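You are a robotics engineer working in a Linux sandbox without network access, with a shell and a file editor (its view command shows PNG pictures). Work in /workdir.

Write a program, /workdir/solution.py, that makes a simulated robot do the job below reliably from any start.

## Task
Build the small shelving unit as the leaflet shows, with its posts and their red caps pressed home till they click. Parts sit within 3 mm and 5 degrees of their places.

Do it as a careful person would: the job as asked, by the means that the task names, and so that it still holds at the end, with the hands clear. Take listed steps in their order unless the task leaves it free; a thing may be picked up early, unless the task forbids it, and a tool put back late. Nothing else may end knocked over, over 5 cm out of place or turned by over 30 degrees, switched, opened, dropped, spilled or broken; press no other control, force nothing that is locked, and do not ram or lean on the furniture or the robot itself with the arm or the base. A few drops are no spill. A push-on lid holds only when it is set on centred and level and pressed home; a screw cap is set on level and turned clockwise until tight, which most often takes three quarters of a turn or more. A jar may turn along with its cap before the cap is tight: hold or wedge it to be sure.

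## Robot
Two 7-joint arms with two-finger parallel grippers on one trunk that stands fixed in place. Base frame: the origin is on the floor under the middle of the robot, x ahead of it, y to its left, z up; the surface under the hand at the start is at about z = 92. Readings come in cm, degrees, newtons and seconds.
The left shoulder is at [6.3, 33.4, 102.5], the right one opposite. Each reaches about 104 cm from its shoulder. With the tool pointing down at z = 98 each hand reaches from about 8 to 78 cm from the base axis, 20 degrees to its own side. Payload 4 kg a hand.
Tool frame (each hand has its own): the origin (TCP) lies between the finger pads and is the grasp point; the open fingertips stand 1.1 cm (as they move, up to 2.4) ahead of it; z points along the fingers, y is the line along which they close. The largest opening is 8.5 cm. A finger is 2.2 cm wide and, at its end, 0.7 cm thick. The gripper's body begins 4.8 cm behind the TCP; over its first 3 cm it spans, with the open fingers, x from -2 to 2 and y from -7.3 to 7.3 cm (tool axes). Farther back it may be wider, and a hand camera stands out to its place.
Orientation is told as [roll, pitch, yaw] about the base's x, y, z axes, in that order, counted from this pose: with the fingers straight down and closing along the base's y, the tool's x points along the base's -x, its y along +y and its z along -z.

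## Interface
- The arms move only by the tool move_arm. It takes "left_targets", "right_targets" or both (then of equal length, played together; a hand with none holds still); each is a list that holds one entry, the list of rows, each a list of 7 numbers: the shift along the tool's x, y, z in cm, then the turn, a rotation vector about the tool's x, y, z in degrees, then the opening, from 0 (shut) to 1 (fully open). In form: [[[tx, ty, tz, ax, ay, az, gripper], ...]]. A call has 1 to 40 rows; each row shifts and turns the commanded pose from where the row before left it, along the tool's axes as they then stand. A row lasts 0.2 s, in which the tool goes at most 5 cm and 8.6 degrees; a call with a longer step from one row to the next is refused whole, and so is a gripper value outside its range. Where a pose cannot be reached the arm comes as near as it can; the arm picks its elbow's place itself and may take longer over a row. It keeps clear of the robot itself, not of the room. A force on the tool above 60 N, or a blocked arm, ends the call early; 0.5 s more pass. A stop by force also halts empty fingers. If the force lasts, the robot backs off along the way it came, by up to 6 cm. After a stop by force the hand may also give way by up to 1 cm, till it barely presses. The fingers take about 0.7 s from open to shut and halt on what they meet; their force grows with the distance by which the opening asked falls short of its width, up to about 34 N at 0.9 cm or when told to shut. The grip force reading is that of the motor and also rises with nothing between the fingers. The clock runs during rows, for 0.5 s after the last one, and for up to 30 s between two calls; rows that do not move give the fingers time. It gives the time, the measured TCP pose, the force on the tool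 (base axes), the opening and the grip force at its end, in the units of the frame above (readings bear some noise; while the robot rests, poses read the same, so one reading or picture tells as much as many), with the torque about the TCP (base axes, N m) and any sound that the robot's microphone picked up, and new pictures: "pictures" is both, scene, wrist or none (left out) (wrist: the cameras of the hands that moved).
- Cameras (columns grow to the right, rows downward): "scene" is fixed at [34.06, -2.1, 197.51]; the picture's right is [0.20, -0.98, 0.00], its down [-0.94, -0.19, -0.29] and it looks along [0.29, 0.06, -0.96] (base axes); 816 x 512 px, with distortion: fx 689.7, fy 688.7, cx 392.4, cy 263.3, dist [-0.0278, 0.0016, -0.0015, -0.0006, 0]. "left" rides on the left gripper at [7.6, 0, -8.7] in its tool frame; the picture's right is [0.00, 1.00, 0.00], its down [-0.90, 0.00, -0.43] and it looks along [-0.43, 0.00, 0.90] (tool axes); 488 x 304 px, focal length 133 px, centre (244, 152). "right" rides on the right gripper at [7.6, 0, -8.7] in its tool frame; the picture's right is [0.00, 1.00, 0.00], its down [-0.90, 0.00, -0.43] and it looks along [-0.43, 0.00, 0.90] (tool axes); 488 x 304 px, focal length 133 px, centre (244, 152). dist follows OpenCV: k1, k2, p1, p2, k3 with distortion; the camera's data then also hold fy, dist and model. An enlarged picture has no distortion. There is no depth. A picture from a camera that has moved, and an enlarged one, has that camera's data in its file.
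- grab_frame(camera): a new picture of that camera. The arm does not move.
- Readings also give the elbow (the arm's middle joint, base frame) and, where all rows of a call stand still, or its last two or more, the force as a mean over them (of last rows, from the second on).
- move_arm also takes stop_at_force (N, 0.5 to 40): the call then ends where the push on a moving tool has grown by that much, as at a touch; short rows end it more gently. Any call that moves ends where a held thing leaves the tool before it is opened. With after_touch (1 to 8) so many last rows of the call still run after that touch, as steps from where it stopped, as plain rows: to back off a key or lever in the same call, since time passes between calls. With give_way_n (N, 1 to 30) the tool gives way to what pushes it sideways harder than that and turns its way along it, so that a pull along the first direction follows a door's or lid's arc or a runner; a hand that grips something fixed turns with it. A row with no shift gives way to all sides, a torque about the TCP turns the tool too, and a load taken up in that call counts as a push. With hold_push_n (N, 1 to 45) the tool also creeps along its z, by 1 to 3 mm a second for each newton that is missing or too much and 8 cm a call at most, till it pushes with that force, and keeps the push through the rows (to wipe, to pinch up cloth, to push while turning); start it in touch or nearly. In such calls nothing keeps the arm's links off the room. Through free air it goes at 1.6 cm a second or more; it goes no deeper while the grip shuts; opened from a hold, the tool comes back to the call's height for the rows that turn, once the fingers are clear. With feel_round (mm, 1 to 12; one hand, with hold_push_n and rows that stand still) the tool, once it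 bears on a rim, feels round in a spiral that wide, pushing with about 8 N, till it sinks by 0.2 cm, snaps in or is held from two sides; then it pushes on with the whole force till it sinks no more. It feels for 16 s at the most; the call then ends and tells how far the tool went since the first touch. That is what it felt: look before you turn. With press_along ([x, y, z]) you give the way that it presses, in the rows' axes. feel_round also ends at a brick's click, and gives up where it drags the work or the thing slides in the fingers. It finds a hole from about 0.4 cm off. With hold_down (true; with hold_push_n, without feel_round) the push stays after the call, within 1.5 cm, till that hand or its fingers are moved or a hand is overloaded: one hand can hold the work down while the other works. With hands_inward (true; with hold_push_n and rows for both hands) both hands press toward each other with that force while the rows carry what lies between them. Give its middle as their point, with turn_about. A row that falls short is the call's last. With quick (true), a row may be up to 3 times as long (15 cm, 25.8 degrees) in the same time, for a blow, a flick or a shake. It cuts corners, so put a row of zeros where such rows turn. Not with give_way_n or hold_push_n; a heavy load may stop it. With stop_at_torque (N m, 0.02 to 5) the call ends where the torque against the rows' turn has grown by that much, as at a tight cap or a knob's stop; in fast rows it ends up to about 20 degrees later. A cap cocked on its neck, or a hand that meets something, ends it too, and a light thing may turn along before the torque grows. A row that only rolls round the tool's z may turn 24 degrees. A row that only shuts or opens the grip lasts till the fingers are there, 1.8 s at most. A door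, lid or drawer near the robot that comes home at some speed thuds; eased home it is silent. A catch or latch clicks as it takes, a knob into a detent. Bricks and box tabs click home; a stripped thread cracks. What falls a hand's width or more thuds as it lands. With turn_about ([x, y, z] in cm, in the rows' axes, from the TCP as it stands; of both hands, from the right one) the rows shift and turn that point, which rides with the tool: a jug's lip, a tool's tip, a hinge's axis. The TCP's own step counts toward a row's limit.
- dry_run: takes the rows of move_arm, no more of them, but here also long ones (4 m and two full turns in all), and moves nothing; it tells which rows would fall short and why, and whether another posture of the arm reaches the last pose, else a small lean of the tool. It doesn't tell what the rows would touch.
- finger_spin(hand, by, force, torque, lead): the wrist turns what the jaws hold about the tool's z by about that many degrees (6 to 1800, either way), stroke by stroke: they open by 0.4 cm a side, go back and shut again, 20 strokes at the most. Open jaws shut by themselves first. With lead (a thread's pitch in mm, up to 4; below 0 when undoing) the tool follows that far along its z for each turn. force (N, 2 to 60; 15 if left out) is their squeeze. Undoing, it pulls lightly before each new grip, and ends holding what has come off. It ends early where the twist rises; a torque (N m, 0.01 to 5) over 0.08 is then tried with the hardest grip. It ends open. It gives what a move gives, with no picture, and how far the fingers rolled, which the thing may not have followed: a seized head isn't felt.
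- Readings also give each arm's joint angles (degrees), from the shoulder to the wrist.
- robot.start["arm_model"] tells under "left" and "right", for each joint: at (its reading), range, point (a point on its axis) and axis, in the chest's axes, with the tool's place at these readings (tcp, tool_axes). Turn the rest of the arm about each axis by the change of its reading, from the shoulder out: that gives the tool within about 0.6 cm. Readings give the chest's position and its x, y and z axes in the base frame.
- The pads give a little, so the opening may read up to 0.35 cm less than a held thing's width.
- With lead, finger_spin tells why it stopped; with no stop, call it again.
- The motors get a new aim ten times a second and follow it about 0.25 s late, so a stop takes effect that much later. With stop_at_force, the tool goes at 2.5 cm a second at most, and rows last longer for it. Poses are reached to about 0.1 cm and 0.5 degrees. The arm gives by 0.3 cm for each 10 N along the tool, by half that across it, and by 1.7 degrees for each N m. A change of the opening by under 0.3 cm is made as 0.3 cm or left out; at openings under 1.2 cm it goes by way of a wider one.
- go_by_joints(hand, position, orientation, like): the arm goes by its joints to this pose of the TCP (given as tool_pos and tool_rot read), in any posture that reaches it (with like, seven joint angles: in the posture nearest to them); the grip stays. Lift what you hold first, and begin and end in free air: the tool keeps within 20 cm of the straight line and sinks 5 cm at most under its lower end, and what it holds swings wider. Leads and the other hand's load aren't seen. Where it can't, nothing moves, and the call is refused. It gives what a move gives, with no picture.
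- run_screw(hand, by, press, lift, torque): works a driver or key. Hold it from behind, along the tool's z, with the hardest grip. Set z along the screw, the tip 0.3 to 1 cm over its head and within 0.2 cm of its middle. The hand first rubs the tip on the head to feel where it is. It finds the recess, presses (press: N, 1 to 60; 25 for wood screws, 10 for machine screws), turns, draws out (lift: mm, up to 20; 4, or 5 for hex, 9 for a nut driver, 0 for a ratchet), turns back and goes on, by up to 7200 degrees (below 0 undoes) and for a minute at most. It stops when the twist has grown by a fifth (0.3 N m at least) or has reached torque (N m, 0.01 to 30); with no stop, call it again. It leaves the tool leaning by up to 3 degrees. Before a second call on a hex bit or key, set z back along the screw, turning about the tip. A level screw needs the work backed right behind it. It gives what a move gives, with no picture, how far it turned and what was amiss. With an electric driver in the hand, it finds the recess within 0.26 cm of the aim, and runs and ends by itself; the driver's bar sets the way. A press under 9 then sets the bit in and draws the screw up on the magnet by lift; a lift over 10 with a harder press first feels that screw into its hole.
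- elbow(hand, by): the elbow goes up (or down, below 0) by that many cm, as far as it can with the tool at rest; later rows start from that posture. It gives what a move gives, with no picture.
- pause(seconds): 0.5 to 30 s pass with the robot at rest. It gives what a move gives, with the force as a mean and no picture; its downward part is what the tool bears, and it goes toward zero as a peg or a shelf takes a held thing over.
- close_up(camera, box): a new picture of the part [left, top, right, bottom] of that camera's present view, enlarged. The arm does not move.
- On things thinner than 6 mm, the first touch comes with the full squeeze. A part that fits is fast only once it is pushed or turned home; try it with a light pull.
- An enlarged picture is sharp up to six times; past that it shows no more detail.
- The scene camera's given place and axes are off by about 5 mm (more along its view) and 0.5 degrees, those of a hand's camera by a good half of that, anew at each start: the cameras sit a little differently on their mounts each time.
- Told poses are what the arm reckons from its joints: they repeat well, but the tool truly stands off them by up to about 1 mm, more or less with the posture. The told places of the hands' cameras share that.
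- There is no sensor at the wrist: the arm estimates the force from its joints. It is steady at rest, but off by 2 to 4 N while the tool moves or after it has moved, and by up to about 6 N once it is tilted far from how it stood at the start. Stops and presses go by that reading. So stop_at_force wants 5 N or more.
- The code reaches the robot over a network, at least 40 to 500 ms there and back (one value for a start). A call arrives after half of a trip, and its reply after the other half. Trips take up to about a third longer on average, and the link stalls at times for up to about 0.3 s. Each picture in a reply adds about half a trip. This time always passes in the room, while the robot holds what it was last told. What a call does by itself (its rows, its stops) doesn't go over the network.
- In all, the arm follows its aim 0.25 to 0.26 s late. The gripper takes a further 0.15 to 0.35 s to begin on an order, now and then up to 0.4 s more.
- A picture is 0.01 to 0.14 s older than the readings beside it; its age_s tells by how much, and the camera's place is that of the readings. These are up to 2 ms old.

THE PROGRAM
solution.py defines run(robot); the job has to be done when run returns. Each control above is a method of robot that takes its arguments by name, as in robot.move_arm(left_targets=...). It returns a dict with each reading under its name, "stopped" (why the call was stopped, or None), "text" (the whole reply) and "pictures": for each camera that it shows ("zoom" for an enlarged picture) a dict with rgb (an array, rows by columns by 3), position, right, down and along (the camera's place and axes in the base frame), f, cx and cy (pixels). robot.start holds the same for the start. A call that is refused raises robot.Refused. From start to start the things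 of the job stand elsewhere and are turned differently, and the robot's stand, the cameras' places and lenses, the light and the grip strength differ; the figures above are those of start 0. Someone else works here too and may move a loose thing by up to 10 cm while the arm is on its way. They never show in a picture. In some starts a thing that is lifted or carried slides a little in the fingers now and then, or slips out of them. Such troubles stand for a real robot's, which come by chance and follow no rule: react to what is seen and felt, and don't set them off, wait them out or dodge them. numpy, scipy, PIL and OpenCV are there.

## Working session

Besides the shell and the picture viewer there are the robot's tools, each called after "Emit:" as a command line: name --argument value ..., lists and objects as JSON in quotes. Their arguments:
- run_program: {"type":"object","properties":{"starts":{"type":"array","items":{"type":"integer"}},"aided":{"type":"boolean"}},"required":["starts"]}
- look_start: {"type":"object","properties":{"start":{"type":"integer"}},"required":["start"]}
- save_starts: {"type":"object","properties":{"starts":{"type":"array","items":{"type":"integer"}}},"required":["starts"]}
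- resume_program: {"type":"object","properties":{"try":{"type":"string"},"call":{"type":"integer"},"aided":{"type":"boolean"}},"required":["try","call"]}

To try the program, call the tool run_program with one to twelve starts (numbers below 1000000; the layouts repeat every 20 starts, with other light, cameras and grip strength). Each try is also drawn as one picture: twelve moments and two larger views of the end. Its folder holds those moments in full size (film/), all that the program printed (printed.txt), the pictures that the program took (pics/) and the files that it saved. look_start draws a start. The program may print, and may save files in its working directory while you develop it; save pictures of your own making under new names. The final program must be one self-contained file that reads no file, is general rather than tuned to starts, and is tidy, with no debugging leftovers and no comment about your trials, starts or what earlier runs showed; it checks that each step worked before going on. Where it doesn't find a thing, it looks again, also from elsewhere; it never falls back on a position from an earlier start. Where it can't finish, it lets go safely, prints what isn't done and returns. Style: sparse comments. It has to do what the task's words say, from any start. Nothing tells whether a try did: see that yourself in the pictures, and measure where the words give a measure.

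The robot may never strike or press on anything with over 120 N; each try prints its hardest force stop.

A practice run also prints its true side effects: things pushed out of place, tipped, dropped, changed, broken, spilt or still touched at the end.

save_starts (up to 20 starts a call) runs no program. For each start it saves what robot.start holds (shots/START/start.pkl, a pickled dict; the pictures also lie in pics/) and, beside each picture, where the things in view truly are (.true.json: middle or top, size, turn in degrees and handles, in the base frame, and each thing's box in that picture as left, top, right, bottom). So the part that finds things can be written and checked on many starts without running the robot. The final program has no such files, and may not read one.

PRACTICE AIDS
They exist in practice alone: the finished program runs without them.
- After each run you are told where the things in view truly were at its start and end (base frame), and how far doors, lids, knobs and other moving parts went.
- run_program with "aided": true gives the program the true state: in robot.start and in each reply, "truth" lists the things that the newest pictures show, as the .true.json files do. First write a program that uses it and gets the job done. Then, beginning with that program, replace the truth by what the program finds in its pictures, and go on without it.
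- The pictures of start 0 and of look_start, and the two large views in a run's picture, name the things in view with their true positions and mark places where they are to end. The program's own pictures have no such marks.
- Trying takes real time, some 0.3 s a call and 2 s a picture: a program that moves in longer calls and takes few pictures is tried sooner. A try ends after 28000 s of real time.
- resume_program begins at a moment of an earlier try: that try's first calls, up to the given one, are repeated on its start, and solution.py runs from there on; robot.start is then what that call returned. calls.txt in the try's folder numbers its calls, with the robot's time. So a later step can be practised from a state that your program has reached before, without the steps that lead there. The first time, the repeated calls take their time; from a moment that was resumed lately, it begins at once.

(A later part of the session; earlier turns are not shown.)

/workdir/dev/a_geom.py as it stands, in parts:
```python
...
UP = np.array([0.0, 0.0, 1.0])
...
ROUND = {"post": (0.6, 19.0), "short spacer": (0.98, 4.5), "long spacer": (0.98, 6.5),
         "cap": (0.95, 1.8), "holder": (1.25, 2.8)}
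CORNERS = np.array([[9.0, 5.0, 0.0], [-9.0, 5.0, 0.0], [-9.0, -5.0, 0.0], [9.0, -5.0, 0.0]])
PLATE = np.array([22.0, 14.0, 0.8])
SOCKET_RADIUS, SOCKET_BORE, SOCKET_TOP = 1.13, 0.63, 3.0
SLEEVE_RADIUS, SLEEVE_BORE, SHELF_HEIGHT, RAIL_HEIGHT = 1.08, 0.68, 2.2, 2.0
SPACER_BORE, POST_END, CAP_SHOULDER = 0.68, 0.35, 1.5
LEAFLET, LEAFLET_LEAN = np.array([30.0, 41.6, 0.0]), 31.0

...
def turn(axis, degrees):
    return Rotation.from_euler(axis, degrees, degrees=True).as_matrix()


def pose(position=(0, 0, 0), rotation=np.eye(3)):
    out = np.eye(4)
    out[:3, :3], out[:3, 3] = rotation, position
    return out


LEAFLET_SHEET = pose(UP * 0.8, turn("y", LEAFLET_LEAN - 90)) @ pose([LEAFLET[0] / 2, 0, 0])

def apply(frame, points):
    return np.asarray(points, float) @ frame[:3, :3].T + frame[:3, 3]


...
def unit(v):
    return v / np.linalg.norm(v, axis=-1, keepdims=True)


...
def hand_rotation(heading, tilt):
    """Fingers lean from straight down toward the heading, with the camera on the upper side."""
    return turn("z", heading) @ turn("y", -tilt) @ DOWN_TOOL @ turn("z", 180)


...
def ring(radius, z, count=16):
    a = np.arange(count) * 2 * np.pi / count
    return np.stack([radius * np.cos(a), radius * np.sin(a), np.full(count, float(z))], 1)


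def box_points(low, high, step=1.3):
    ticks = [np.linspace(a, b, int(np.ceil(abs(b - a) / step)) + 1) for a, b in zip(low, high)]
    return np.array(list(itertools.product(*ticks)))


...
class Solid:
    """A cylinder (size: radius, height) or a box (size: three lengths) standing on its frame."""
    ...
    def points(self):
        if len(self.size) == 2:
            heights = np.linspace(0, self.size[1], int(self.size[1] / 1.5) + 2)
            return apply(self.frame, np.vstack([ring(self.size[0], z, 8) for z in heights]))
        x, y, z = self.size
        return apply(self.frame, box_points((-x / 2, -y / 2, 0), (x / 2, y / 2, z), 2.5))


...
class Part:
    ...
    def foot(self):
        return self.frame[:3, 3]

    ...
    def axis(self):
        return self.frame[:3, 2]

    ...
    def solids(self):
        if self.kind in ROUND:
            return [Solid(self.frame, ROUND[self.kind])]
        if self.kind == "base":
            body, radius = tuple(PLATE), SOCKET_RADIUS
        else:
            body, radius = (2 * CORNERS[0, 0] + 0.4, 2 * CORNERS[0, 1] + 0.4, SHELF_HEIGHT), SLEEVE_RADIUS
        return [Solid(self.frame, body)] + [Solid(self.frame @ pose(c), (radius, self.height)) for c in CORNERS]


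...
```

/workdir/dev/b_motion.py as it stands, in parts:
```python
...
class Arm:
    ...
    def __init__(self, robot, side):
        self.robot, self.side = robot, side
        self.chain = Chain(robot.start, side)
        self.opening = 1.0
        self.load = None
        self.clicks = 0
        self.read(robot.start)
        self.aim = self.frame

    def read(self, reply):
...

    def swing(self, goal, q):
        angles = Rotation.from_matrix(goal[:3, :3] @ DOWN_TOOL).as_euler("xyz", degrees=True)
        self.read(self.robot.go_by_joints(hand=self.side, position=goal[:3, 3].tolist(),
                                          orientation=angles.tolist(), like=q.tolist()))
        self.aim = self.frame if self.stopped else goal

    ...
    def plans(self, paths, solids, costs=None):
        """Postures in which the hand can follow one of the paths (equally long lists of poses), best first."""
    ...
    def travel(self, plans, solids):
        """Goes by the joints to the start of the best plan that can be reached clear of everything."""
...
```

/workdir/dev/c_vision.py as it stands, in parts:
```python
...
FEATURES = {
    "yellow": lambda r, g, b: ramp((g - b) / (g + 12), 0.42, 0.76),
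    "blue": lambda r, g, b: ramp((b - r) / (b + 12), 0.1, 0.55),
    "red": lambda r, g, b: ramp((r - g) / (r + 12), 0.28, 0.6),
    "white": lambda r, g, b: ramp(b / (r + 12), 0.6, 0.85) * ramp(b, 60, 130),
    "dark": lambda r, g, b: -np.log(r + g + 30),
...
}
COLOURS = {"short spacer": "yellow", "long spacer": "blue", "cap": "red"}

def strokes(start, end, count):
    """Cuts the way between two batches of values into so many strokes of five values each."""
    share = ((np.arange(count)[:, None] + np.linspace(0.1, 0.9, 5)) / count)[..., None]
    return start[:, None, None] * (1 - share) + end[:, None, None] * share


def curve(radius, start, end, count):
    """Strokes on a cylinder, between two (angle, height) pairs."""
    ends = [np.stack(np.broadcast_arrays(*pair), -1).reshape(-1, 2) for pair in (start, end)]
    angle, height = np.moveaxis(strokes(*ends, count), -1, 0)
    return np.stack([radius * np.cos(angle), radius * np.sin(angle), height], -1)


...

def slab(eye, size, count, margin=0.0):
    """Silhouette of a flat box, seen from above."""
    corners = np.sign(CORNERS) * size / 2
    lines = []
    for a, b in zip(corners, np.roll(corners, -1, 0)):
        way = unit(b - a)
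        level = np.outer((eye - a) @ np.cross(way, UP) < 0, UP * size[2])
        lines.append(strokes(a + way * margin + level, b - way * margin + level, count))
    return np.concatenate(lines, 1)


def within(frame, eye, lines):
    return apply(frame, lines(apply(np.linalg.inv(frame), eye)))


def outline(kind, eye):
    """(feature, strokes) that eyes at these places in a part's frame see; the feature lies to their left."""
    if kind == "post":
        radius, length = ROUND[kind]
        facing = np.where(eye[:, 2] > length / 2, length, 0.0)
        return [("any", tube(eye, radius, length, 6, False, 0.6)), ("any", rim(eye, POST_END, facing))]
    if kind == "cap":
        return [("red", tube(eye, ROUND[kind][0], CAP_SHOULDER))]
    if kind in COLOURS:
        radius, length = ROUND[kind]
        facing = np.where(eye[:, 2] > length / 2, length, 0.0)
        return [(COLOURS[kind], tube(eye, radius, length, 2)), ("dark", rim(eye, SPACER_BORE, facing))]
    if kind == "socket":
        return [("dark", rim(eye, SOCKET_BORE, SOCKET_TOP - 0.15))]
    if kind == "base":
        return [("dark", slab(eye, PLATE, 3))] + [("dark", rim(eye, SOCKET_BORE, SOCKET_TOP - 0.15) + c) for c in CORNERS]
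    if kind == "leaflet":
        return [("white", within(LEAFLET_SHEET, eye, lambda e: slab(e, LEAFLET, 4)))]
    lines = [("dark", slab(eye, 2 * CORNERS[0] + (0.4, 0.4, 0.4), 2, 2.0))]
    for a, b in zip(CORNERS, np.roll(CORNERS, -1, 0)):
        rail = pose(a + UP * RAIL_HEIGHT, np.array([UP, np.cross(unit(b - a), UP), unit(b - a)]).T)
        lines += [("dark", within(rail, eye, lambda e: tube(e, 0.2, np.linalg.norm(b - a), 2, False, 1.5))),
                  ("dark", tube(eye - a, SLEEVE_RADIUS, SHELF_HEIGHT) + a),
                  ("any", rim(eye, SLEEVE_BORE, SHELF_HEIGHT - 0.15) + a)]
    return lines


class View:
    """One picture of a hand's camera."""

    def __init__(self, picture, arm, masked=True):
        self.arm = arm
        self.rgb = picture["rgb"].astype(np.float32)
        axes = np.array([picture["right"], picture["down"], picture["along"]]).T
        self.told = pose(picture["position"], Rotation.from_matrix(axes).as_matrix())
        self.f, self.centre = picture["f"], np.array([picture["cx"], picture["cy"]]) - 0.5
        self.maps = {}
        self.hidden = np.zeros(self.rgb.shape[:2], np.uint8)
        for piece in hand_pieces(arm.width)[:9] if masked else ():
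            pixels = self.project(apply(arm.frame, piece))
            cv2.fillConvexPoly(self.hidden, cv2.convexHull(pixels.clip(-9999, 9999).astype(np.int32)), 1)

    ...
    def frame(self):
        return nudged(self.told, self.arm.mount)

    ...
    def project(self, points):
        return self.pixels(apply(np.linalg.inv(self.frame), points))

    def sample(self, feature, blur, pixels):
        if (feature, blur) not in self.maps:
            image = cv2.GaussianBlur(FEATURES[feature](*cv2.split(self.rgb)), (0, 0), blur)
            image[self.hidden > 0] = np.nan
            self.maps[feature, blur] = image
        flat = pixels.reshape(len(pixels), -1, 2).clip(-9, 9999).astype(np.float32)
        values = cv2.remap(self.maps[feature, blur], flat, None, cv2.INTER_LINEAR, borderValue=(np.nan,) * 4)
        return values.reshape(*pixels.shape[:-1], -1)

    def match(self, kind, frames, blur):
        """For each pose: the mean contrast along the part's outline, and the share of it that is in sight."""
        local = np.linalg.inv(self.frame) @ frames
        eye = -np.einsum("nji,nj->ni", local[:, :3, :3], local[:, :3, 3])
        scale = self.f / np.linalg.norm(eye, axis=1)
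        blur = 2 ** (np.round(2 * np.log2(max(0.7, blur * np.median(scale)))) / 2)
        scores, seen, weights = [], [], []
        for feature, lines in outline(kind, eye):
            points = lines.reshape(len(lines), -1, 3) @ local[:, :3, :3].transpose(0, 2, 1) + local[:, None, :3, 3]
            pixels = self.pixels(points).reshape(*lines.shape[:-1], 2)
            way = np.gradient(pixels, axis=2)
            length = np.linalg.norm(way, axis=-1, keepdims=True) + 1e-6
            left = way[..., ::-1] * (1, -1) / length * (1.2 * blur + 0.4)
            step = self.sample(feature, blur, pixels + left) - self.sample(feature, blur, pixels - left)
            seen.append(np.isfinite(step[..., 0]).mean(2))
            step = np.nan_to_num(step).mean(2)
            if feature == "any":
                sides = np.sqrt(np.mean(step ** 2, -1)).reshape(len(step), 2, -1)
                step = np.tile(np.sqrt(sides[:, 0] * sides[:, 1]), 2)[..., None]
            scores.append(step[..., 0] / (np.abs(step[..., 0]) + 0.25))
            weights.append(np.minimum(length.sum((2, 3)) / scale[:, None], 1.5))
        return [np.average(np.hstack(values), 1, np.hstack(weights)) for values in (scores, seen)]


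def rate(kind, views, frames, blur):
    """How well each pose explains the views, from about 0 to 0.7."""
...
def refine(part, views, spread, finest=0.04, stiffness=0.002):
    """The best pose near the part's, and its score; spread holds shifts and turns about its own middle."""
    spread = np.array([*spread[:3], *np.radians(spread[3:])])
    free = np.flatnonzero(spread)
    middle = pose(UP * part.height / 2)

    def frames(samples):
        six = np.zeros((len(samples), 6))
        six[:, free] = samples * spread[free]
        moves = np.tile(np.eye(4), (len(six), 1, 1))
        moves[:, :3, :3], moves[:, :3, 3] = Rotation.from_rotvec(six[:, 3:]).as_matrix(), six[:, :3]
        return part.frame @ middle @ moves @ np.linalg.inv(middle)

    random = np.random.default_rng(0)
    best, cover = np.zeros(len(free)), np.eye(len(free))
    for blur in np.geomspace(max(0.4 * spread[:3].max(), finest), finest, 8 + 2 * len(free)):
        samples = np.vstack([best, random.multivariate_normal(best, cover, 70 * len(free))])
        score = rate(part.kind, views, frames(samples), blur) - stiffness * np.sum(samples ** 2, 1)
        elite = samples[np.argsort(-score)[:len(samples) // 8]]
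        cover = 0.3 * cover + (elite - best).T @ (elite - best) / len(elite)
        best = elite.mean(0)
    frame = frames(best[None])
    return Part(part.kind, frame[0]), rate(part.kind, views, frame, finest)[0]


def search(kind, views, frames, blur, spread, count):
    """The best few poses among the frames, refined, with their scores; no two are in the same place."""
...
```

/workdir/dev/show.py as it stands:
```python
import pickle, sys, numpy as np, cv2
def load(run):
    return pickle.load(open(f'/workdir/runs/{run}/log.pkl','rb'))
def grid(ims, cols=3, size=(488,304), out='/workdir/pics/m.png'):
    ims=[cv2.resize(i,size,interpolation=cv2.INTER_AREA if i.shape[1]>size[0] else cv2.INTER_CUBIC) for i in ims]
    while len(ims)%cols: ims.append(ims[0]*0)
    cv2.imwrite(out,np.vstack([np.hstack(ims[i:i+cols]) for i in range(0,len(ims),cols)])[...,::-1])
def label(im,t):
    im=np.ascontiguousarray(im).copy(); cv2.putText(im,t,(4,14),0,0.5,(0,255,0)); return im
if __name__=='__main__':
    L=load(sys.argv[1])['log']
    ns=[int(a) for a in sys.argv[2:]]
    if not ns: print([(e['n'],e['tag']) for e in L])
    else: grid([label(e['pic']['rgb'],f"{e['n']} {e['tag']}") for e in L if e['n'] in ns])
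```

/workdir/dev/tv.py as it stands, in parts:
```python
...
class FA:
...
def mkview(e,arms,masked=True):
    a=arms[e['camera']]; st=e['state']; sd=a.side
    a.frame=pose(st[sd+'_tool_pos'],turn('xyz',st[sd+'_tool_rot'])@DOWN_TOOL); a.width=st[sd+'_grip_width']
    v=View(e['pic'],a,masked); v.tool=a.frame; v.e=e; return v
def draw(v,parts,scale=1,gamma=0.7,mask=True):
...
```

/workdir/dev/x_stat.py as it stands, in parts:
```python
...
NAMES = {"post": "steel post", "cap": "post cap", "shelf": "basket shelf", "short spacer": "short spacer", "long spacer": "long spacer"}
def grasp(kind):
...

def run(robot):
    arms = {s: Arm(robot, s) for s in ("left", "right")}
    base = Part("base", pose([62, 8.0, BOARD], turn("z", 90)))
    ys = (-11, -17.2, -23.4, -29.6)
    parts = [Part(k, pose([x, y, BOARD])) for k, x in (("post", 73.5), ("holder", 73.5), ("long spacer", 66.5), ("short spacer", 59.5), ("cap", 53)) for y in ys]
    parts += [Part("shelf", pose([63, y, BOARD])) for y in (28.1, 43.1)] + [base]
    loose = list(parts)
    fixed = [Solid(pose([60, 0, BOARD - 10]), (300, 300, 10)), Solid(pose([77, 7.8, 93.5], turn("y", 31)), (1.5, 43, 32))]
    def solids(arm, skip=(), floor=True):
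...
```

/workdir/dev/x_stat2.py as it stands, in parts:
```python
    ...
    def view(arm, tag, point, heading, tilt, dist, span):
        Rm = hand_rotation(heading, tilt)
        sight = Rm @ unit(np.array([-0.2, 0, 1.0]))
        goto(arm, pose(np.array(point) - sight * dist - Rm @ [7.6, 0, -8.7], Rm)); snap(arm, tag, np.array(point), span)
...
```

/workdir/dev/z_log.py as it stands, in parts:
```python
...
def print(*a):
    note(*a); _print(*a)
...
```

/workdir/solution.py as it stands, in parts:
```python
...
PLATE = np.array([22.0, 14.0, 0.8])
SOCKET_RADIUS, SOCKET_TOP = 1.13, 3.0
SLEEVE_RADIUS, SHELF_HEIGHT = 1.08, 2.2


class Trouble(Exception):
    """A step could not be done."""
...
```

```bash
cd /workdir; cat > /tmp/t3.py <<'E'
exec(open('/workdir/dev/tv.py').read())
src=open('/workdir/dev/x_stat.py').read(); exec(src[:src.index('def run(')])
ims=[]
for run in ('010_start1','010_start7','010_start12'):
    L=load(run)['log']; arms={s:FA(s) for s in('left','right')}
    for s,m in pickle.load(open(f'/tmp/mount_{run}.pkl','rb')).items(): arms[s].mount=m
    for e in L:
        if not e['tag'].endswith(' near'): continue
        kind=e['tag'][:-5]; v=mkview(e,arms,kind=='shelf')
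        nom=Part(kind,v.tool@np.linalg.inv(grasp(kind)))
        T=min([t for t in e['truth'] if t['name']==NAMES[kind]],key=lambda t:np.linalg.norm(t['centre']-nom.middle))
        t0=time.time()
        p,s=refine(nom,[v],{'shelf':(0.5,0.15,0.6,2,3,1),'post':(0.4,0.1,1.0,0.5,3,0),'cap':(0.4,0.05,0.3,0,0,0)}.get(kind,(0.4,0.05,0.5,0,4,0)))
        R=nom.frame[:3,:3]
        print(run[4:],'%-13s'%kind,'true-nom',(T['centre']-nom.middle)@R,'est-true',(p.middle-T['centre'])@R,'tilt',T['tilt'],np.degrees(p.axis[:2]@R[:2,:2]).round(1),'score %.2f'%s,round(time.time()-t0,1))
        if run=='010_start12': ims.append(draw(v,[p],1))
grid([ims[i] for i in (1,2,4,6,8,10,13,14,15)],3)
E
python3 /tmp/t3.py
```

```text
start1 post          true-nom [-0.03  0.04 -0.04] est-true [-0.26  0.02  1.02] tilt 0 [2.3 0.7] score 0.52 0.5
start1 post          true-nom [ 0.   -0.03 -0.01] est-true [-0.17  0.1   2.71] tilt 0 [4.2 0.7] score 0.47 0.5
start1 post          true-nom [ 0.04  0.05 -0.09] est-true [-0.1   0.1   1.93] tilt 0 [ 1.  -0.1] score 0.52 0.5
start7 post          true-nom [ 0.08 -0.02 -0.03] est-true [-0.2  -0.09  2.65] tilt 0 [2.  0.1] score 0.51 0.4
start7 post          true-nom [ 0.08  0.05 -0.01] est-true [-0.5  -0.11  1.12] tilt 0 [ 4.8 -0.3] score 0.55 0.4
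start7 post          true-nom [0.02 0.07 0.03] est-true [-0.56 -0.18  1.3 ] tilt 0 [4.3 0.7] score 0.56 0.4
start7 post          true-nom [0.01 0.09 0.18] est-true [-0.15 -0.11  2.07] tilt 0 [ 3.6 -0.2] score 0.50 0.4
start7 short spacer  true-nom [ 0.   -0.04  0.07] est-true [ 0.11 -0.04 -0.55] tilt 0 [1.2 0.2] score 0.51 0.3
start7 short spacer  true-nom [ 0.14 -0.08 -0.07] est-true [-0.09  0.06 -0.2 ] tilt 0 [0.7 0.1] score 0.54 0.2
start7 short spacer  true-nom [ 0.16  0.1  -0.02] est-true [-0.02 -0.19 -0.41] tilt 0 [1.2 0.2] score 0.52 0.2
start7 short spacer  true-nom [0.03 0.09 0.02] est-true [ 0.08 -0.17 -0.42] tilt 0 [1.2 0.2] score 0.52 0.3
start7 shelf         true-nom [-0.01  0.01 -0.08] est-true [ 0.21 -0.02 -0.14] tilt 1 [-0.5  0.3] score 0.56 2.0
start7 long spacer   true-nom [ 0.    0.06 -0.06] est-true [ 0.03 -0.14 -0.06] tilt 0 [0.1 0.2] score 0.51 0.3
start7 long spacer   true-nom [ 0.06  0.   -0.07] est-true [-0.13  0.09  0.13] tilt 0 [ 0.2 -0.1] score 0.47 0.3
start7 long spacer   true-nom [ 0.07  0.08 -0.09] est-true [-0.06 -0.19  0.01] tilt 0 [0.6 0.1] score 0.45 0.3
start7 long spacer   true-nom [-0.07  0.13  0.04] est-true [ 0.08 -0.16 -0.38] tilt 0 [0.9 0.1] score 0.48 0.3
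start7 shelf         true-nom [ 0.04  0.03 -0.06] est-true [ 0.08 -0.03 -0.09] tilt 0 [-0.8  0.6] score 0.58 2.2
start7 cap           true-nom [ 0.02 -0.06  0.01] est-true [-0.16 -0.08 -0.17] tilt 0 [-0.3  0.2] score 0.58 0.1
start7 cap           true-nom [ 0.01  0.09 -0.04] est-true [-0.03 -0.13 -0.26] tilt 0 [-0.   0.1] score 0.55 0.1
start12 post          true-nom [-0.02 -0.12  0.02] est-true [-0.12  0.14  2.67] tilt 0 [2.4 0. ] score 0.54 0.5
start12 post          true-nom [ 0.04 -0.1  -1.32] est-true [-0.58  0.03  2.15] tilt 0 [-0.6 -0.8] score 0.42 0.4
start12 post          true-nom [ 0.01 -0.09 -1.06] est-true [-0.26  0.08  0.89] tilt 1 [1.4 0.2] score 0.48 0.4
start12 post          true-nom [ 0.04 -0.06 -0.18] est-true [-0.2   0.15  2.19] tilt 0 [ 2.9 -0.1] score 0.50 0.5
start12 short spacer  true-nom [-0.1  -0.02 -0.05] est-true [ 0.19  0.02 -0.41] tilt 0 [ 1.5 -0.1] score 0.52 0.3
start12 short spacer  true-nom [ 0.03 -0.06 -0.08] est-true [ 0.18  0.04 -0.34] tilt 0 [ 0.6 -0.1] score 0.52 0.3
start12 short spacer  true-nom [-0.01 -0.11 -0.08] est-true [ 0.27  0.06 -0.61] tilt 0 [0.8 0.2] score 0.53 0.3
start12 short spacer  true-nom [ 0.   -0.11 -0.1 ] est-true [ 0.16  0.08 -0.61] tilt 0 [0.9 0. ] score 0.54 0.4
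start12 shelf         true-nom [ 0.01  0.09 -0.18] est-true [ 0.05 -0.04 -0.06] tilt 1 [-0.7  1.4] score 0.57 2.2
start12 long spacer   true-nom [-0.11  0.03 -0.09] est-true [ 0.1  -0.02  0.  ] tilt 0 [0.2 0.2] score 0.50 0.3
start12 long spacer   true-nom [-0.14  0.07 -0.01] est-true [ 0.08 -0.07 -0.2 ] tilt 0 [-0.2 -0.1] score 0.47 0.3
start12 long spacer   true-nom [-0.04 -0.03  0.01] est-true [ 0.09  0.04 -0.36] tilt 0 [0.2 0.1] score 0.49 0.3
start12 long spacer   true-nom [ 0.03 -0.04  0.03] est-true [ 0.08  0.06 -0.36] tilt 0 [0.2 0.1] score 0.50 0.3
start12 shelf         true-nom [-0.04  0.04 -0.09] est-true [ 0.04  0.02 -0.11] tilt 0 [-0.6  1.3] score 0.56 2.2
start12 cap           true-nom [-0.08  0.02 -0.29] est-true [ 0.06  0.01 -0.31] tilt 0 [-0.4 -0.2] score 0.62 0.1
start12 cap           true-nom [-0.08  0.02 -0.02] est-true [ 0.05  0.03 -0.45] tilt 0 [-0.  -0.1] score 0.59 0.2
```

View /workdir/pics/m.png

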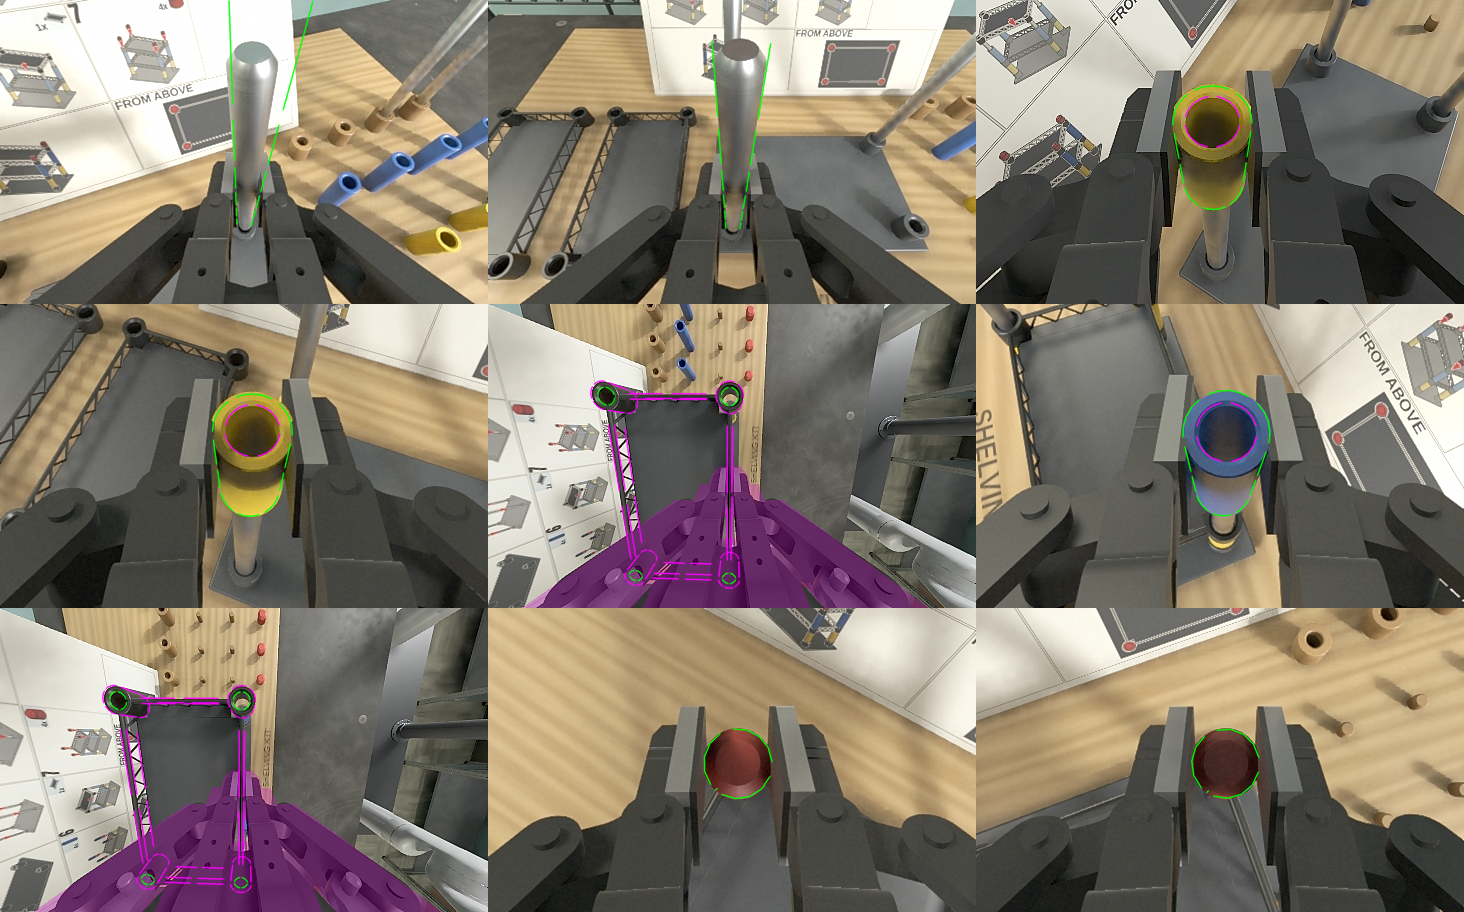

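```bash
cd /workdir; cat > /tmp/t4.py <<'E'
exec(open('/workdir/dev/tv.py').read())
src=open('/workdir/dev/x_stat.py').read(); exec(src[:src.index('def run(')])
ims=[]
for run in ('010_start1','010_start7','010_start12'):
    L=load(run)['log']; arms={s:FA(s) for s in('left','right')}
    for s,m in pickle.load(open(f'/tmp/mount_{run}.pkl','rb')).items(): arms[s].mount=m
    for e in [[e for e in L if e['tag']=='post near'][0],[e for e in L if e['tag']=='post hover'][1]]:
        v=mkview(e,arms,False)
        if e['tag']=='post near':
            nom=Part('post',v.tool@np.linalg.inv(grasp('post')))
        else: nom=Part('post',pose([73.5,-17.2,93.2]))
        sc=4; im=draw(v,[],sc,0.8)
        for r,z in ((0.35,19),(0.6,18.4),(0.35,0),(0.6,0.6)):
            q=(v.project(apply(nom.frame,ring(r,z,24)))+0.5)*sc-0.5
            for a in q: cv2.circle(im,tuple(a.astype(int).tolist()),1,(0,255,0),-1)
        for z in (18.5,0.3) if e['tag']=='post near' else (18.5,):
            u,w=(v.project(apply(nom.frame,[0,0,z]))*sc).astype(int); w=max(w,160)
            ims.append(im[w-160:w+160,u-160:u+160])
grid(ims,3,(320,320))
E
python3 /tmp/t4.py
```

```text
(no output)
```

View /workdir/pics/m.png

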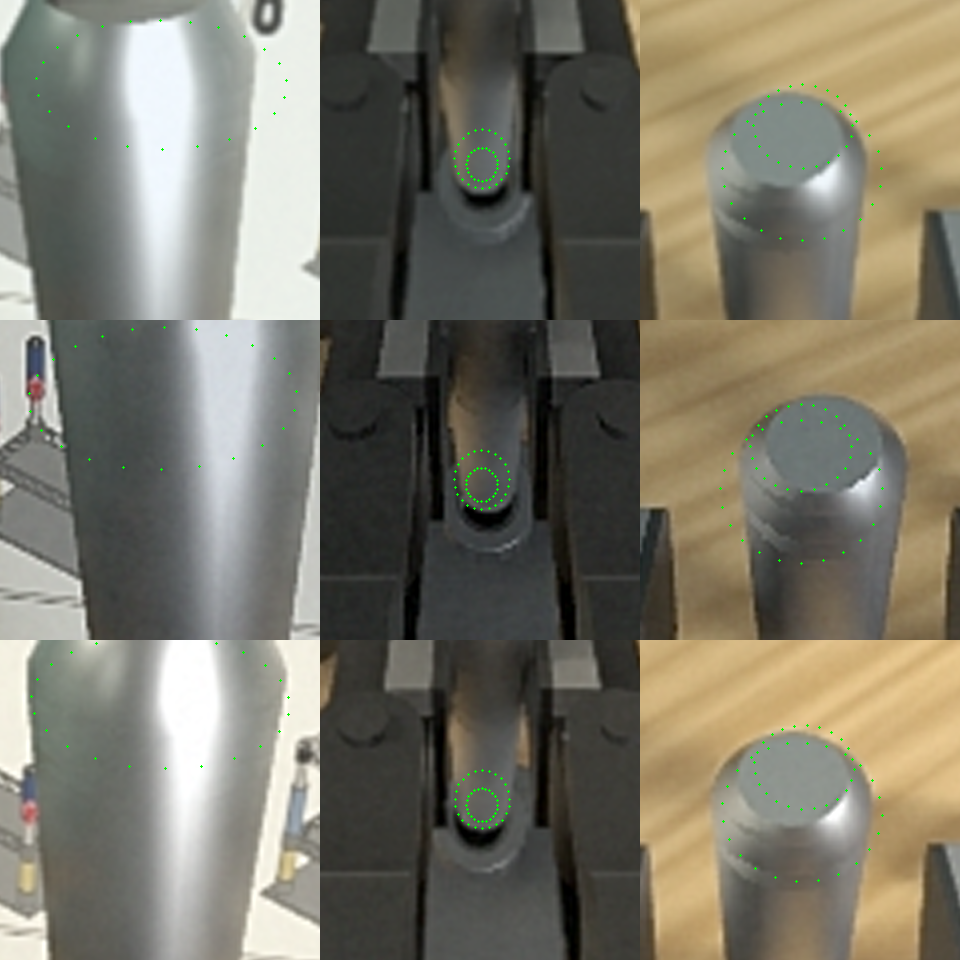

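```bash
cd /workdir; python3 - <<'E'
s=open('dev/c_vision.py').read()
a=s.index("def curve("); b=s.index("def slab(")
s=s[:a]+'''def curve(start, end, count):
    """Strokes between two places given as (radius, angle, height)."""
    ends = [np.stack(np.broadcast_arrays(*place), -1) for place in (start, end)]
    radius, angle, height = np.moveaxis(strokes(*ends, count), -1, 0)
    return np.stack([radius * np.cos(angle), radius * np.sin(angle), height], -1)


def rim(eye, radius, length, depth=0.0):
    """A circle in that end of a cylinder which faces the eye."""
    above = eye[:, 2] > length / 2
    height = np.where(above, length - depth, depth)
    return curve((radius, 0, height), (radius, np.where(above, 2, -2) * np.pi, height), 4)


def tangents(eye, radius):
    facing = np.arctan2(eye[:, 1], eye[:, 0])
    half = np.arccos(radius / np.maximum(np.hypot(eye[:, 0], eye[:, 1]), radius))
    return facing + half, facing - half


def flanks(eye, radius, low, high, count):
    """The straight edges of a cylinder, in pairs: the right ones, then the left ones."""
    right, left = tangents(eye, radius)
    return np.concatenate([curve((radius, right, low), (radius, right, high), count),
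                           curve((radius, left, high), (radius, left, low), count)[:, ::-1]], 1)


def ends(eye, radius, length, top=(0, 0), bottom=(0, 0)):
    """The curved edges of a cylinder whose ends may be bevelled by (radius, length)."""
    right, left = tangents(eye, radius)
    arcs = []
    for (inward, along), z, sign, start, end in ((top, length, 1, right, left), (bottom, 0, -1, left, right)):
        flat = along * np.hypot(eye[:, 0], eye[:, 1]) > inward * np.abs(eye[:, 2] - z)
        r, height, beyond = radius - inward * flat, z - sign * along * ~flat, sign * (eye[:, 2] - z) > 0
        arcs.append(curve((r, start, height), (r, end + sign * 2 * np.pi * beyond, height), 3))
    return np.concatenate(arcs, 1)


def tube(eye, radius, length, count, bevel=(0, 0)):
    return np.concatenate([flanks(eye, radius, 0, length - bevel[1], count), ends(eye, radius, length, bevel)], 1)


'''+s[b:]
a=s.index('    if kind == "post":'); b=s.index("class View")
s=s[:a]+'''    if kind in ROUND:
        radius, length = ROUND[kind]
        if kind == "post":
            return [("paired", flanks(eye, radius, POST_BEVEL[1], length - POST_BEVEL[1], 6)),
                    ("any", ends(eye, radius, length, POST_BEVEL, POST_BEVEL)),
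                    ("any", rim(eye, radius - POST_BEVEL[0], length))]
        if kind == "cap":
            return [("red", tube(eye, radius, length, 1, CAP_BEVEL))]
        return [(COLOURS[kind], tube(eye, radius, length, 2)), ("dark", rim(eye, BORE, length, CHAMFER))]
    if kind == "leaflet":
        return [("white", within(LEAFLET_SHEET, eye, lambda e: slab(e, LEAFLET, 4)))]
    if kind == "socket":
        return [("dark", rim(eye, BORE, SOCKET_TOP, CHAMFER))]
    if kind == "base":
        return [("dark", slab(eye, PLATE, 3))] + [("dark", rim(eye, BORE, SOCKET_TOP, CHAMFER) + c) for c in CORNERS]
    lines = [("dark", slab(eye, 2 * CORNERS[0] + 2 * RAIL_RADIUS, 2, 2.0))]
    for a, b in zip(CORNERS, np.roll(CORNERS, -1, 0)):
        way, length = unit(b - a), np.linalg.norm(b - a)
        rail = pose(a + UP * (SHELF_HEIGHT - RAIL_RADIUS), np.array([UP, np.cross(way, UP), way]).T)
        lines += [("dark", within(rail, eye, lambda e: flanks(e, RAIL_RADIUS, 1.5, length - 1.5, 2))),
                  ("dark", tube(eye - a, SLEEVE_RADIUS, SHELF_HEIGHT, 1) + a),
                  ("any", rim(eye, BORE, SHELF_HEIGHT, CHAMFER) + a)]
    return lines


'''+s[b:]
s=s.replace('''            if feature == "any":
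                sides = np.sqrt(np.mean(step ** 2, -1)).reshape(len(step), 2, -1)
                step = np.tile(np.sqrt(sides[:, 0] * sides[:, 1]), 2)[..., None]
            scores.append(step[..., 0] / (np.abs(step[..., 0]) + 0.25))''','''            step = step[..., 0] if step.shape[-1] == 1 else np.sqrt(np.mean(step ** 2, -1))
            if feature == "paired":
                step = np.tile(np.sqrt(np.prod(np.split(step, 2, 1), 0)), 2)
            scores.append(step / (np.abs(step) + 0.25))''')
s=s.replace('''COLOURS = {''','''FEATURES["paired"] = FEATURES["any"]
COLOURS = {''')
s=s.replace('''        score = rate(part.kind, views, frames(samples), blur) - stiffness * np.sum(samples ** 2, 1)
''','''        total, seen = np.sum([view.match(part.kind, frames(samples), blur) for view in views], 0)
        score = total / (seen.mean() + 0.1) - stiffness * np.sum(samples ** 2, 1)
''')
s=s.replace("SOCKET_TOP - 0.15","SOCKET_TOP - CHAMFER")
open('dev/c_vision.py','w').write(s)
s=open('dev/a_geom.py').read()
a=s.index("SOCKET_RADIUS, SOCKET_BORE"); b=s.index("LEAFLET, LEAFLET_LEAN")
s=s[:a]+'''SOCKET_RADIUS, SOCKET_TOP = 1.13, 3.0
SLEEVE_RADIUS, SHELF_HEIGHT, RAIL_RADIUS = 1.08, 2.2, 0.2
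BORE, CHAMFER = 0.65, 0.15
POST_BEVEL, CAP_BEVEL = (0.2, 0.33), (0.35, 0.35)
'''+s[b:]
open('dev/a_geom.py','w').write(s)
s=open('/tmp/t3.py').read()
s=s.replace("        print(run[4:]","        if kind=='post': print(run[4:]").replace("        if run=='010_start12'","        E.setdefault(kind,[]).append([*((p.foot-T['centre']+UP*p.height/2)@R),*np.degrees(p.axis[:2]@R[:2,:2]),s])\n        if run=='010_start12'")
s=s.replace("ims=[]","ims=[]; E={}\nif len(sys.argv)>1: exec(sys.argv[1])").replace("(0.4,0.1,1.0,0.5,3,0)","(0.15,0.1,1.0,0.5,2,0)")
s+="\nfor k,v in E.items(): print('%-13s'%k,'foot err/tilt/score mean',np.mean(v,0),'sd',np.std(v,0))\n"
open('/tmp/t3.py','w').write(s)
E
python3 /tmp/t3.py
```

```text
start1 post          true-nom [-0.03  0.04 -0.04] est-true [-0.07  0.02 -0.52] tilt 0 [1.3 0.7] score 0.40 0.3
start1 post          true-nom [ 0.   -0.03 -0.01] est-true [-0.18  0.17 -1.47] tilt 0 [-0.   1.2] score 0.36 0.5
start1 post          true-nom [ 0.04  0.05 -0.09] est-true [-0.14  0.07 -0.55] tilt 0 [0.5 0.1] score 0.41 0.5
start7 post          true-nom [ 0.08 -0.02 -0.03] est-true [-0.37 -0.07 -2.65] tilt 0 [-3.4  0.4] score 0.38 0.4
start7 post          true-nom [ 0.08  0.05 -0.01] est-true [-0.08 -0.1  -1.78] tilt 0 [0.7 1.1] score 0.37 0.3
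start7 post          true-nom [0.02 0.07 0.03] est-true [ 0.04 -0.02 -1.55] tilt 0 [-0.7  0.9] score 0.37 0.4
start7 post          true-nom [0.01 0.09 0.18] est-true [ 0.16 -0.14 -2.76] tilt 0 [1.5 0.4] score 0.37 0.4
start12 post          true-nom [-0.02 -0.12  0.02] est-true [ 0.03  0.18 -0.95] tilt 0 [ 1.  -0.2] score 0.37 0.4
start12 post          true-nom [ 0.04 -0.1  -1.32] est-true [-0.37  0.07 -0.9 ] tilt 0 [-2.6 -0.2] score 0.39 0.3
start12 post          true-nom [ 0.01 -0.09 -1.06] est-true [-0.02  0.06 -0.21] tilt 1 [-0.3  0.3] score 0.54 0.4
start12 post          true-nom [ 0.04 -0.06 -0.18] est-true [-0.15  0.13 -0.44] tilt 0 [ 1.1 -0.2] score 0.43 0.4
post          foot err/tilt/score mean [-0.09 -0.03 -1.25 -0.08  0.4   0.4 ] sd [0.17 0.15 0.83 1.53 0.47 0.05]
short spacer  foot err/tilt/score mean [ 0.04 -0.02 -0.33  1.19  0.11  0.55] sd [0.11 0.1  0.11 0.31 0.12 0.01]
shelf         foot err/tilt/score mean [ 0.11 -0.04 -0.11 -0.8   0.97  0.57] sd [0.08 0.03 0.05 0.08 0.52 0.01]
long spacer   foot err/tilt/score mean [ 0.01 -0.05 -0.07  0.29  0.07  0.53] sd [0.08 0.1  0.13 0.28 0.08 0.02]
cap           foot err/tilt/score mean [-0.02 -0.04 -0.25 -0.18  0.02  0.59] sd [0.09 0.07 0.1  0.18 0.15 0.02]
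```

```bash
cd /workdir; python3 - <<'E'
s=open('dev/c_vision.py').read()
s=s.replace('''    def __init__(self, picture, arm, masked=True):
        self.arm = arm''','''    def __init__(self, picture, arm, distance, masked=True):
        self.arm, self.scale = arm, picture["f"] / distance''')
s=s.replace('''        scale = self.f / np.linalg.norm(eye, axis=1)
        blur = 2 ** (np.round(2 * np.log2(max(0.7, blur * np.median(scale)))) / 2)
''','''        blur = 2 ** (np.round(2 * np.log2(max(0.7, blur * self.scale))) / 2)
''')
s=s.replace('''            pixels = self.pixels(points).reshape(*lines.shape[:-1], 2)
''','''            points = points.reshape(lines.shape).astype(np.float32)
            pixels = self.pixels(points)
''')
s=s.replace("np.minimum(length.sum((2, 3)) / scale[:, None], 1.5)","np.clip(length.sum((2, 3)) * points[:, :, 2, 2] / self.f, 1e-6, 1.5)")
s=s.replace('''np.array([picture["cx"], picture["cy"]]) - 0.5''','''np.float32([picture["cx"], picture["cy"]]) - 0.5''')
s=s.replace("left = way[..., ::-1] * (1, -1) / length * (1.2 * blur + 0.4)","left = way[..., ::-1] * np.float32([1, -1]) / length * float(1.2 * blur + 0.4)")
s=s.replace(".clip(-9, 9999).astype(np.float32)",".clip(-9, 9999)")
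open('dev/c_vision.py','w').write(s)
s=open('dev/tv.py').read()
s=s.replace("v=View(e['pic'],a,masked)","v=View(e['pic'],a,dist or {'survey':35,'calib':22,'lost':35,'top':30,'hover':15,'at':12,'near':12}.get(e['tag'].split()[-1],20),masked)").replace("masked=True):","masked=True,dist=None):")
open('dev/tv.py','w').write(s)
E
cat > /tmp/t5.py <<'E'
exec(open('/workdir/dev/tv.py').read())
def lattice(step,z,turns=(np.eye(3),)):
    pts=box_points((36,-45,z),(84,55,z),step)
    F=np.tile(np.eye(4),(len(turns),len(pts),1,1)); F[...,:3,3]=pts; F[...,:3,:3]=np.array(turns)[:,None]
    return F.reshape(-1,4,4)
yaws=lambda a:[turn('z',x) for x in a]
for run in ('010_start7',):
    L=load(run)['log']; arms={s:FA(s) for s in('left','right')}
    V=[mkview(e,arms) for e in L if e['tag']=='survey' or e['n'] in(7,22)]
    P=[]
    for kind,F,blur,spread,n in (('base',lattice(2,93,yaws(range(0,180,10))),1.0,(1.2,1.2,0.8,0,0,5),3),('shelf',lattice(2,93,yaws(range(0,180,10))),0.8,(1.2,1.2,0.3,0,0,5),4),
        ('leaflet',lattice(2.5,93,yaws(range(-60,61,10))),1.5,(1.5,1.5,0,0,0,5),2),
        ('post',lattice(0.7,93.2),0.3,(0.4,0.4,0,0,0,0),6),('short spacer',lattice(1,93.2),0.5,(0.5,0.5,0,0,0,0),5),('long spacer',lattice(1,93.2),0.5,(0.5,0.5,0,0,0,0),5),('cap',lattice(1,93.2),0.5,(0.5,0.5,0,0,0,0),5)):
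        t=time.time(); r=search(kind,V,F,blur,spread,n)
        print(kind,len(F),'%.1fs'%(time.time()-t),[(p.foot.round(1).tolist(),round(np.degrees(np.arctan2(p.frame[1,0],p.frame[0,0]))),round(s,2)) for p,s in r])
        P+=[p for p,s in r[:{'base':1,'shelf':2,'leaflet':1}.get(kind,4)]]
    grid([draw(v,P,2) for v in V[:4]],2,(800,500))
E
python3 /tmp/t5.py | sed 's/np.float64//g'
```

```text
base 22950 11.8s [([61.9, 8.2, 93.2], 90, (0.48)), ([61.9, 8.2, 93.2], 90, (0.48)), ([37.7, 7.7, 92.9], 180, (0.31))]
shelf 22950 32.7s [([62.7, 28.3, 92.9], 0, (0.45)), ([79.4, 30.2, 92.8], 13, (0.26)), ([61.9, 8.3, 93.3], 90, (0.2)), ([61.9, 8.3, 93.3], 90, (0.2))]
leaflet 11193 2.5s [([76.8, 6.8, 93.0], 1, (0.32)), ([76.8, 6.8, 93.0], 1, (0.32))]
post 10080 5.1s [([73.3, -29.8, 93.2], 0, (0.43)), ([59.7, -16.9, 93.2], 0, (0.36)), ([59.9, -24.0, 93.2], 0, (0.36)), ([63.4, -18.5, 93.2], 0, (0.36)), ([73.4, -16.1, 93.2], 0, (0.34)), ([65.9, -17.6, 93.2], 0, (0.34))]
short spacer 4949 2.7s [([59.5, -29.9, 93.2], 0, (0.61)), ([59.5, -17.3, 93.2], 0, (0.61)), ([59.5, -23.5, 93.2], 0, (0.59)), ([59.4, -11.0, 93.2], 0, (0.53)), ([59.4, -11.0, 93.2], 0, (0.53))]
long spacer 4949 2.6s [([66.5, -17.3, 93.2], 0, (0.73)), ([66.5, -17.3, 93.2], 0, (0.73)), ([66.5, -23.7, 93.2], 0, (0.7)), ([66.5, -30.0, 93.2], 0, (0.68)), ([66.4, -11.1, 93.2], 0, (0.64))]
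cap 4949 1.4s [([52.9, -29.9, 93.2], 0, (0.68)), ([52.8, -23.6, 93.2], 0, (0.68)), ([52.8, -17.3, 93.2], 0, (0.61)), ([52.8, -10.9, 93.2], 0, (0.54)), ([79.3, -6.5, 93.2], 0, (0.12))]
```

View /workdir/pics/m.png

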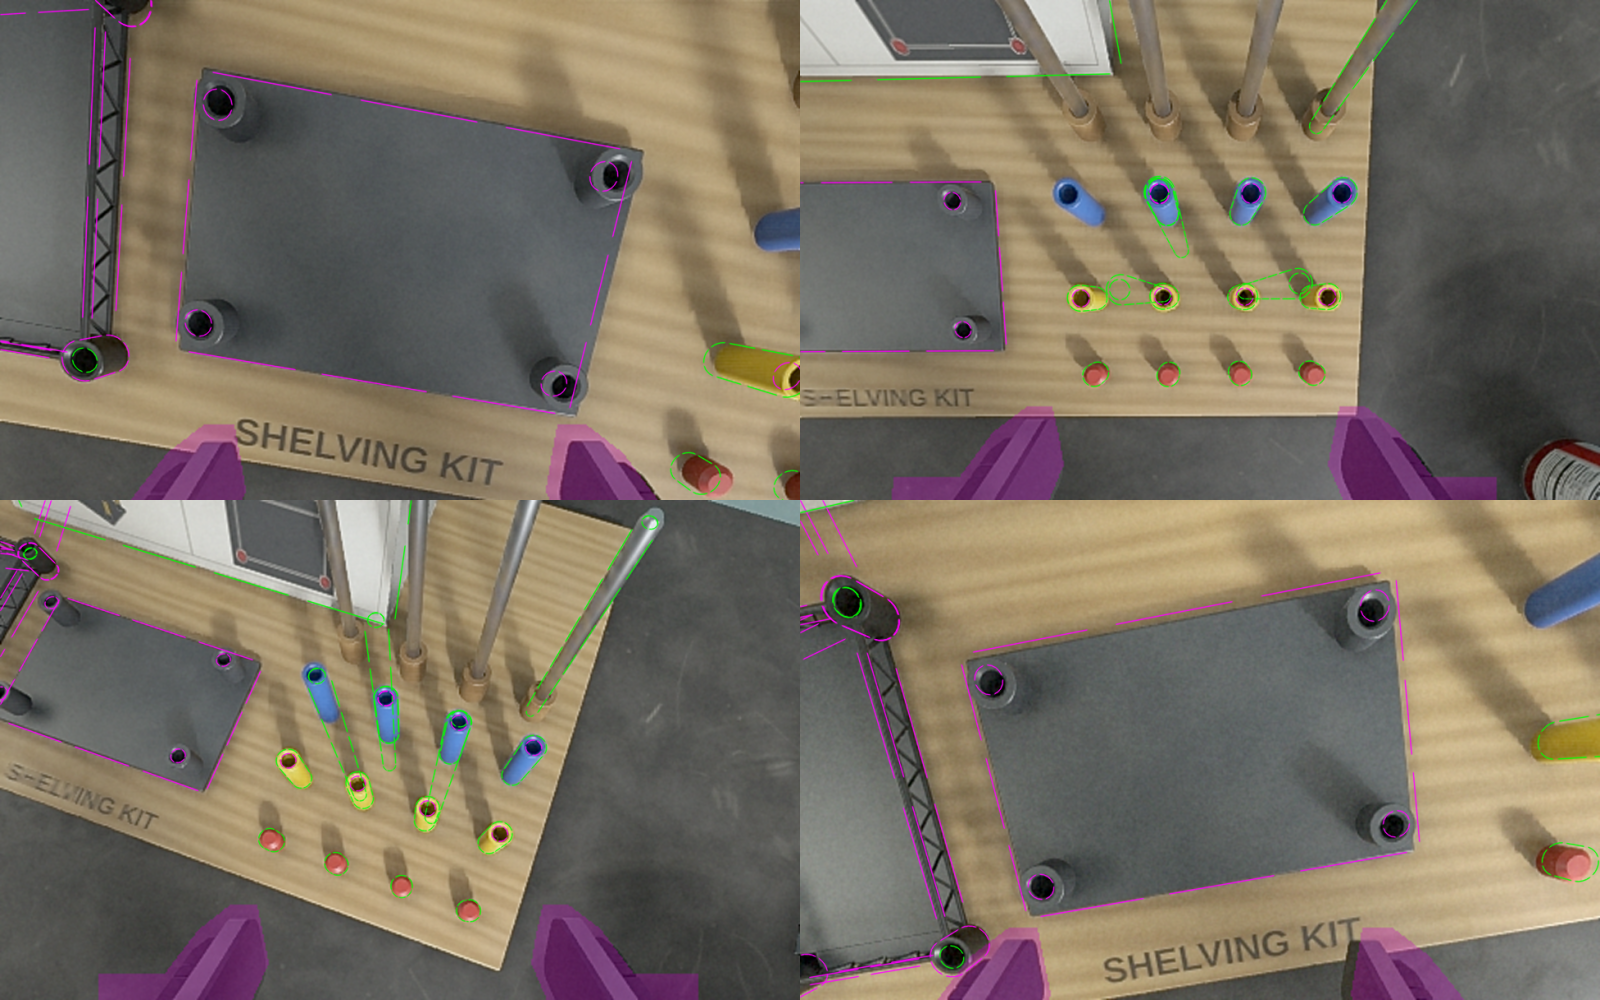

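```bash
cd /workdir; python3 - <<'E'
s=open('dev/b_motion.py').read()
s=s.replace('''        self.robot, self.side = robot, side
''','''        self.robot, self.side = robot, side
        self.outward = 1 if side == "left" else -1
        self.mount = np.zeros(6)
''')
s=s.replace('''    def swing(self, goal, q):''','''    def look(self, points, masked=True):
        """An enlarged picture that takes in the points."""
        local = apply(np.linalg.inv(self.frame @ CAMERA), points)
        pixels = local[:, :2] / np.maximum(local[:, 2:], 0.5) * FOCUS + PICTURE / 2
        low, high = pixels.min(0).clip(0, PICTURE), pixels.max(0).clip(0, PICTURE)
        half = PICTURE / 2 * np.clip(np.max((high - low) / PICTURE), 0.2, 1.0)
        middle = np.clip((low + high) / 2, half, PICTURE - half)
        box = np.round([*(middle - half), *(middle + half)]).astype(int).tolist()
        picture = self.robot.close_up(camera=self.side, box=box)["pictures"]["zoom"]
        return View(picture, self, np.linalg.norm(local.mean(0)), masked)

    def swing(self, goal, q):''')
open('dev/b_motion.py','w').write(s)
s=open('dev/a_geom.py').read()
s=s.replace('''LEAFLET_SHEET = ''','''CAMERA = pose([7.6, 0, -8.7], turn("y", -25.5) @ turn("z", 90))
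PICTURE, FOCUS = np.array([488, 304]), 133.0
LEAFLET_SHEET = ''')
s=s.replace('''            return [Solid(self.frame, ROUND[self.kind])]
''','''            return [Solid(self.frame, ROUND[self.kind])]
        if self.kind == "leaflet":
            return [Solid(self.frame @ LEAFLET_SHEET @ pose(-UP), (LEAFLET[0] + 1.5, LEAFLET[1] + 1.5, 1.2))]
''')
s=s.replace('''"holder": (1.25, 2.8)}''','''"holder": (1.25, 2.8), "peg": (0.6, 2.0)}''')
open('dev/a_geom.py','w').write(s)
E
cat > dev/x_survey.py <<'E'

def run(robot):
    arms = [Arm(robot, s) for s in ("left", "right")]
    floor = [Solid(pose([60, 0, 103]), (300, 300, 11))]
    def goto(arm, x, y, z, h, t):
        F = pose([x, y * arm.outward, z], hand_rotation(h * arm.outward, t))
        other = arms[arm.side == "left"]
        arm.travel(arm.plans([[F]], other.solids()), other.solids() + floor)
    for arm in arms: goto(arm, 36, 46, 126, 0, 15)
    for arm in arms:
        for k, st in enumerate(((48, 32, 122, 0, 25), (48, 8, 122, 0, 25), (64, 30, 122, -70, 25), (36, 20, 120, 0, 20))):
            goto(arm, *st); robot.tag = 'survey'
            robot.close_up(camera=arm.side, box=[122, 26, 366, 178])
        goto(arm, 36, 46, 126, 0, 15)
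E
cat dev/a_geom.py dev/b_motion.py dev/c_vision.py dev/x_survey.py dev/z_log.py > solution.py; cd /tmp; python3 /workdir/dev/fake.py | tail -3; python3 -c "
exec(open('/workdir/dev/tv.py').read()); print(CAMERA)"
```

```text
cpu 1 pictures 0 calls 0
[[ 0.   -0.9  -0.43  7.6 ]
 [ 1.    0.    0.    0.  ]
 [ 0.   -0.43  0.9  -8.7 ]
 [ 0.    0.    0.    1.  ]]Traceback (most recent call last):
  File "/workdir/dev/fake.py", line 22, in <module>
    S.run(Fake())
    ~~~~~^^^^^^^^
  File "/workdir/solution.py", line 689, in run
    _run(r)
    ~~~~^^^
  File "/workdir/solution.py", line 649, in run
    for arm in arms: goto(arm, 36, 46, 126, 0, 15)
                     ~~~~^^^^^^^^^^^^^^^^^^^^^^^^^
  File "/workdir/solution.py", line 648, in goto
    arm.travel(arm.plans([[F]], other.solids()), other.solids() + floor)
    ~~~~~~~~~~^^^^^^^^^^^^^^^^^^^^^^^^^^^^^^^^^^^^^^^^^^^^^^^^^^^^^^^^^^
  File "/workdir/solution.py", line 398, in travel
    raise Trouble(f"the {self.side} arm finds no clear way")
solution.Trouble: the left arm finds no clear way
```

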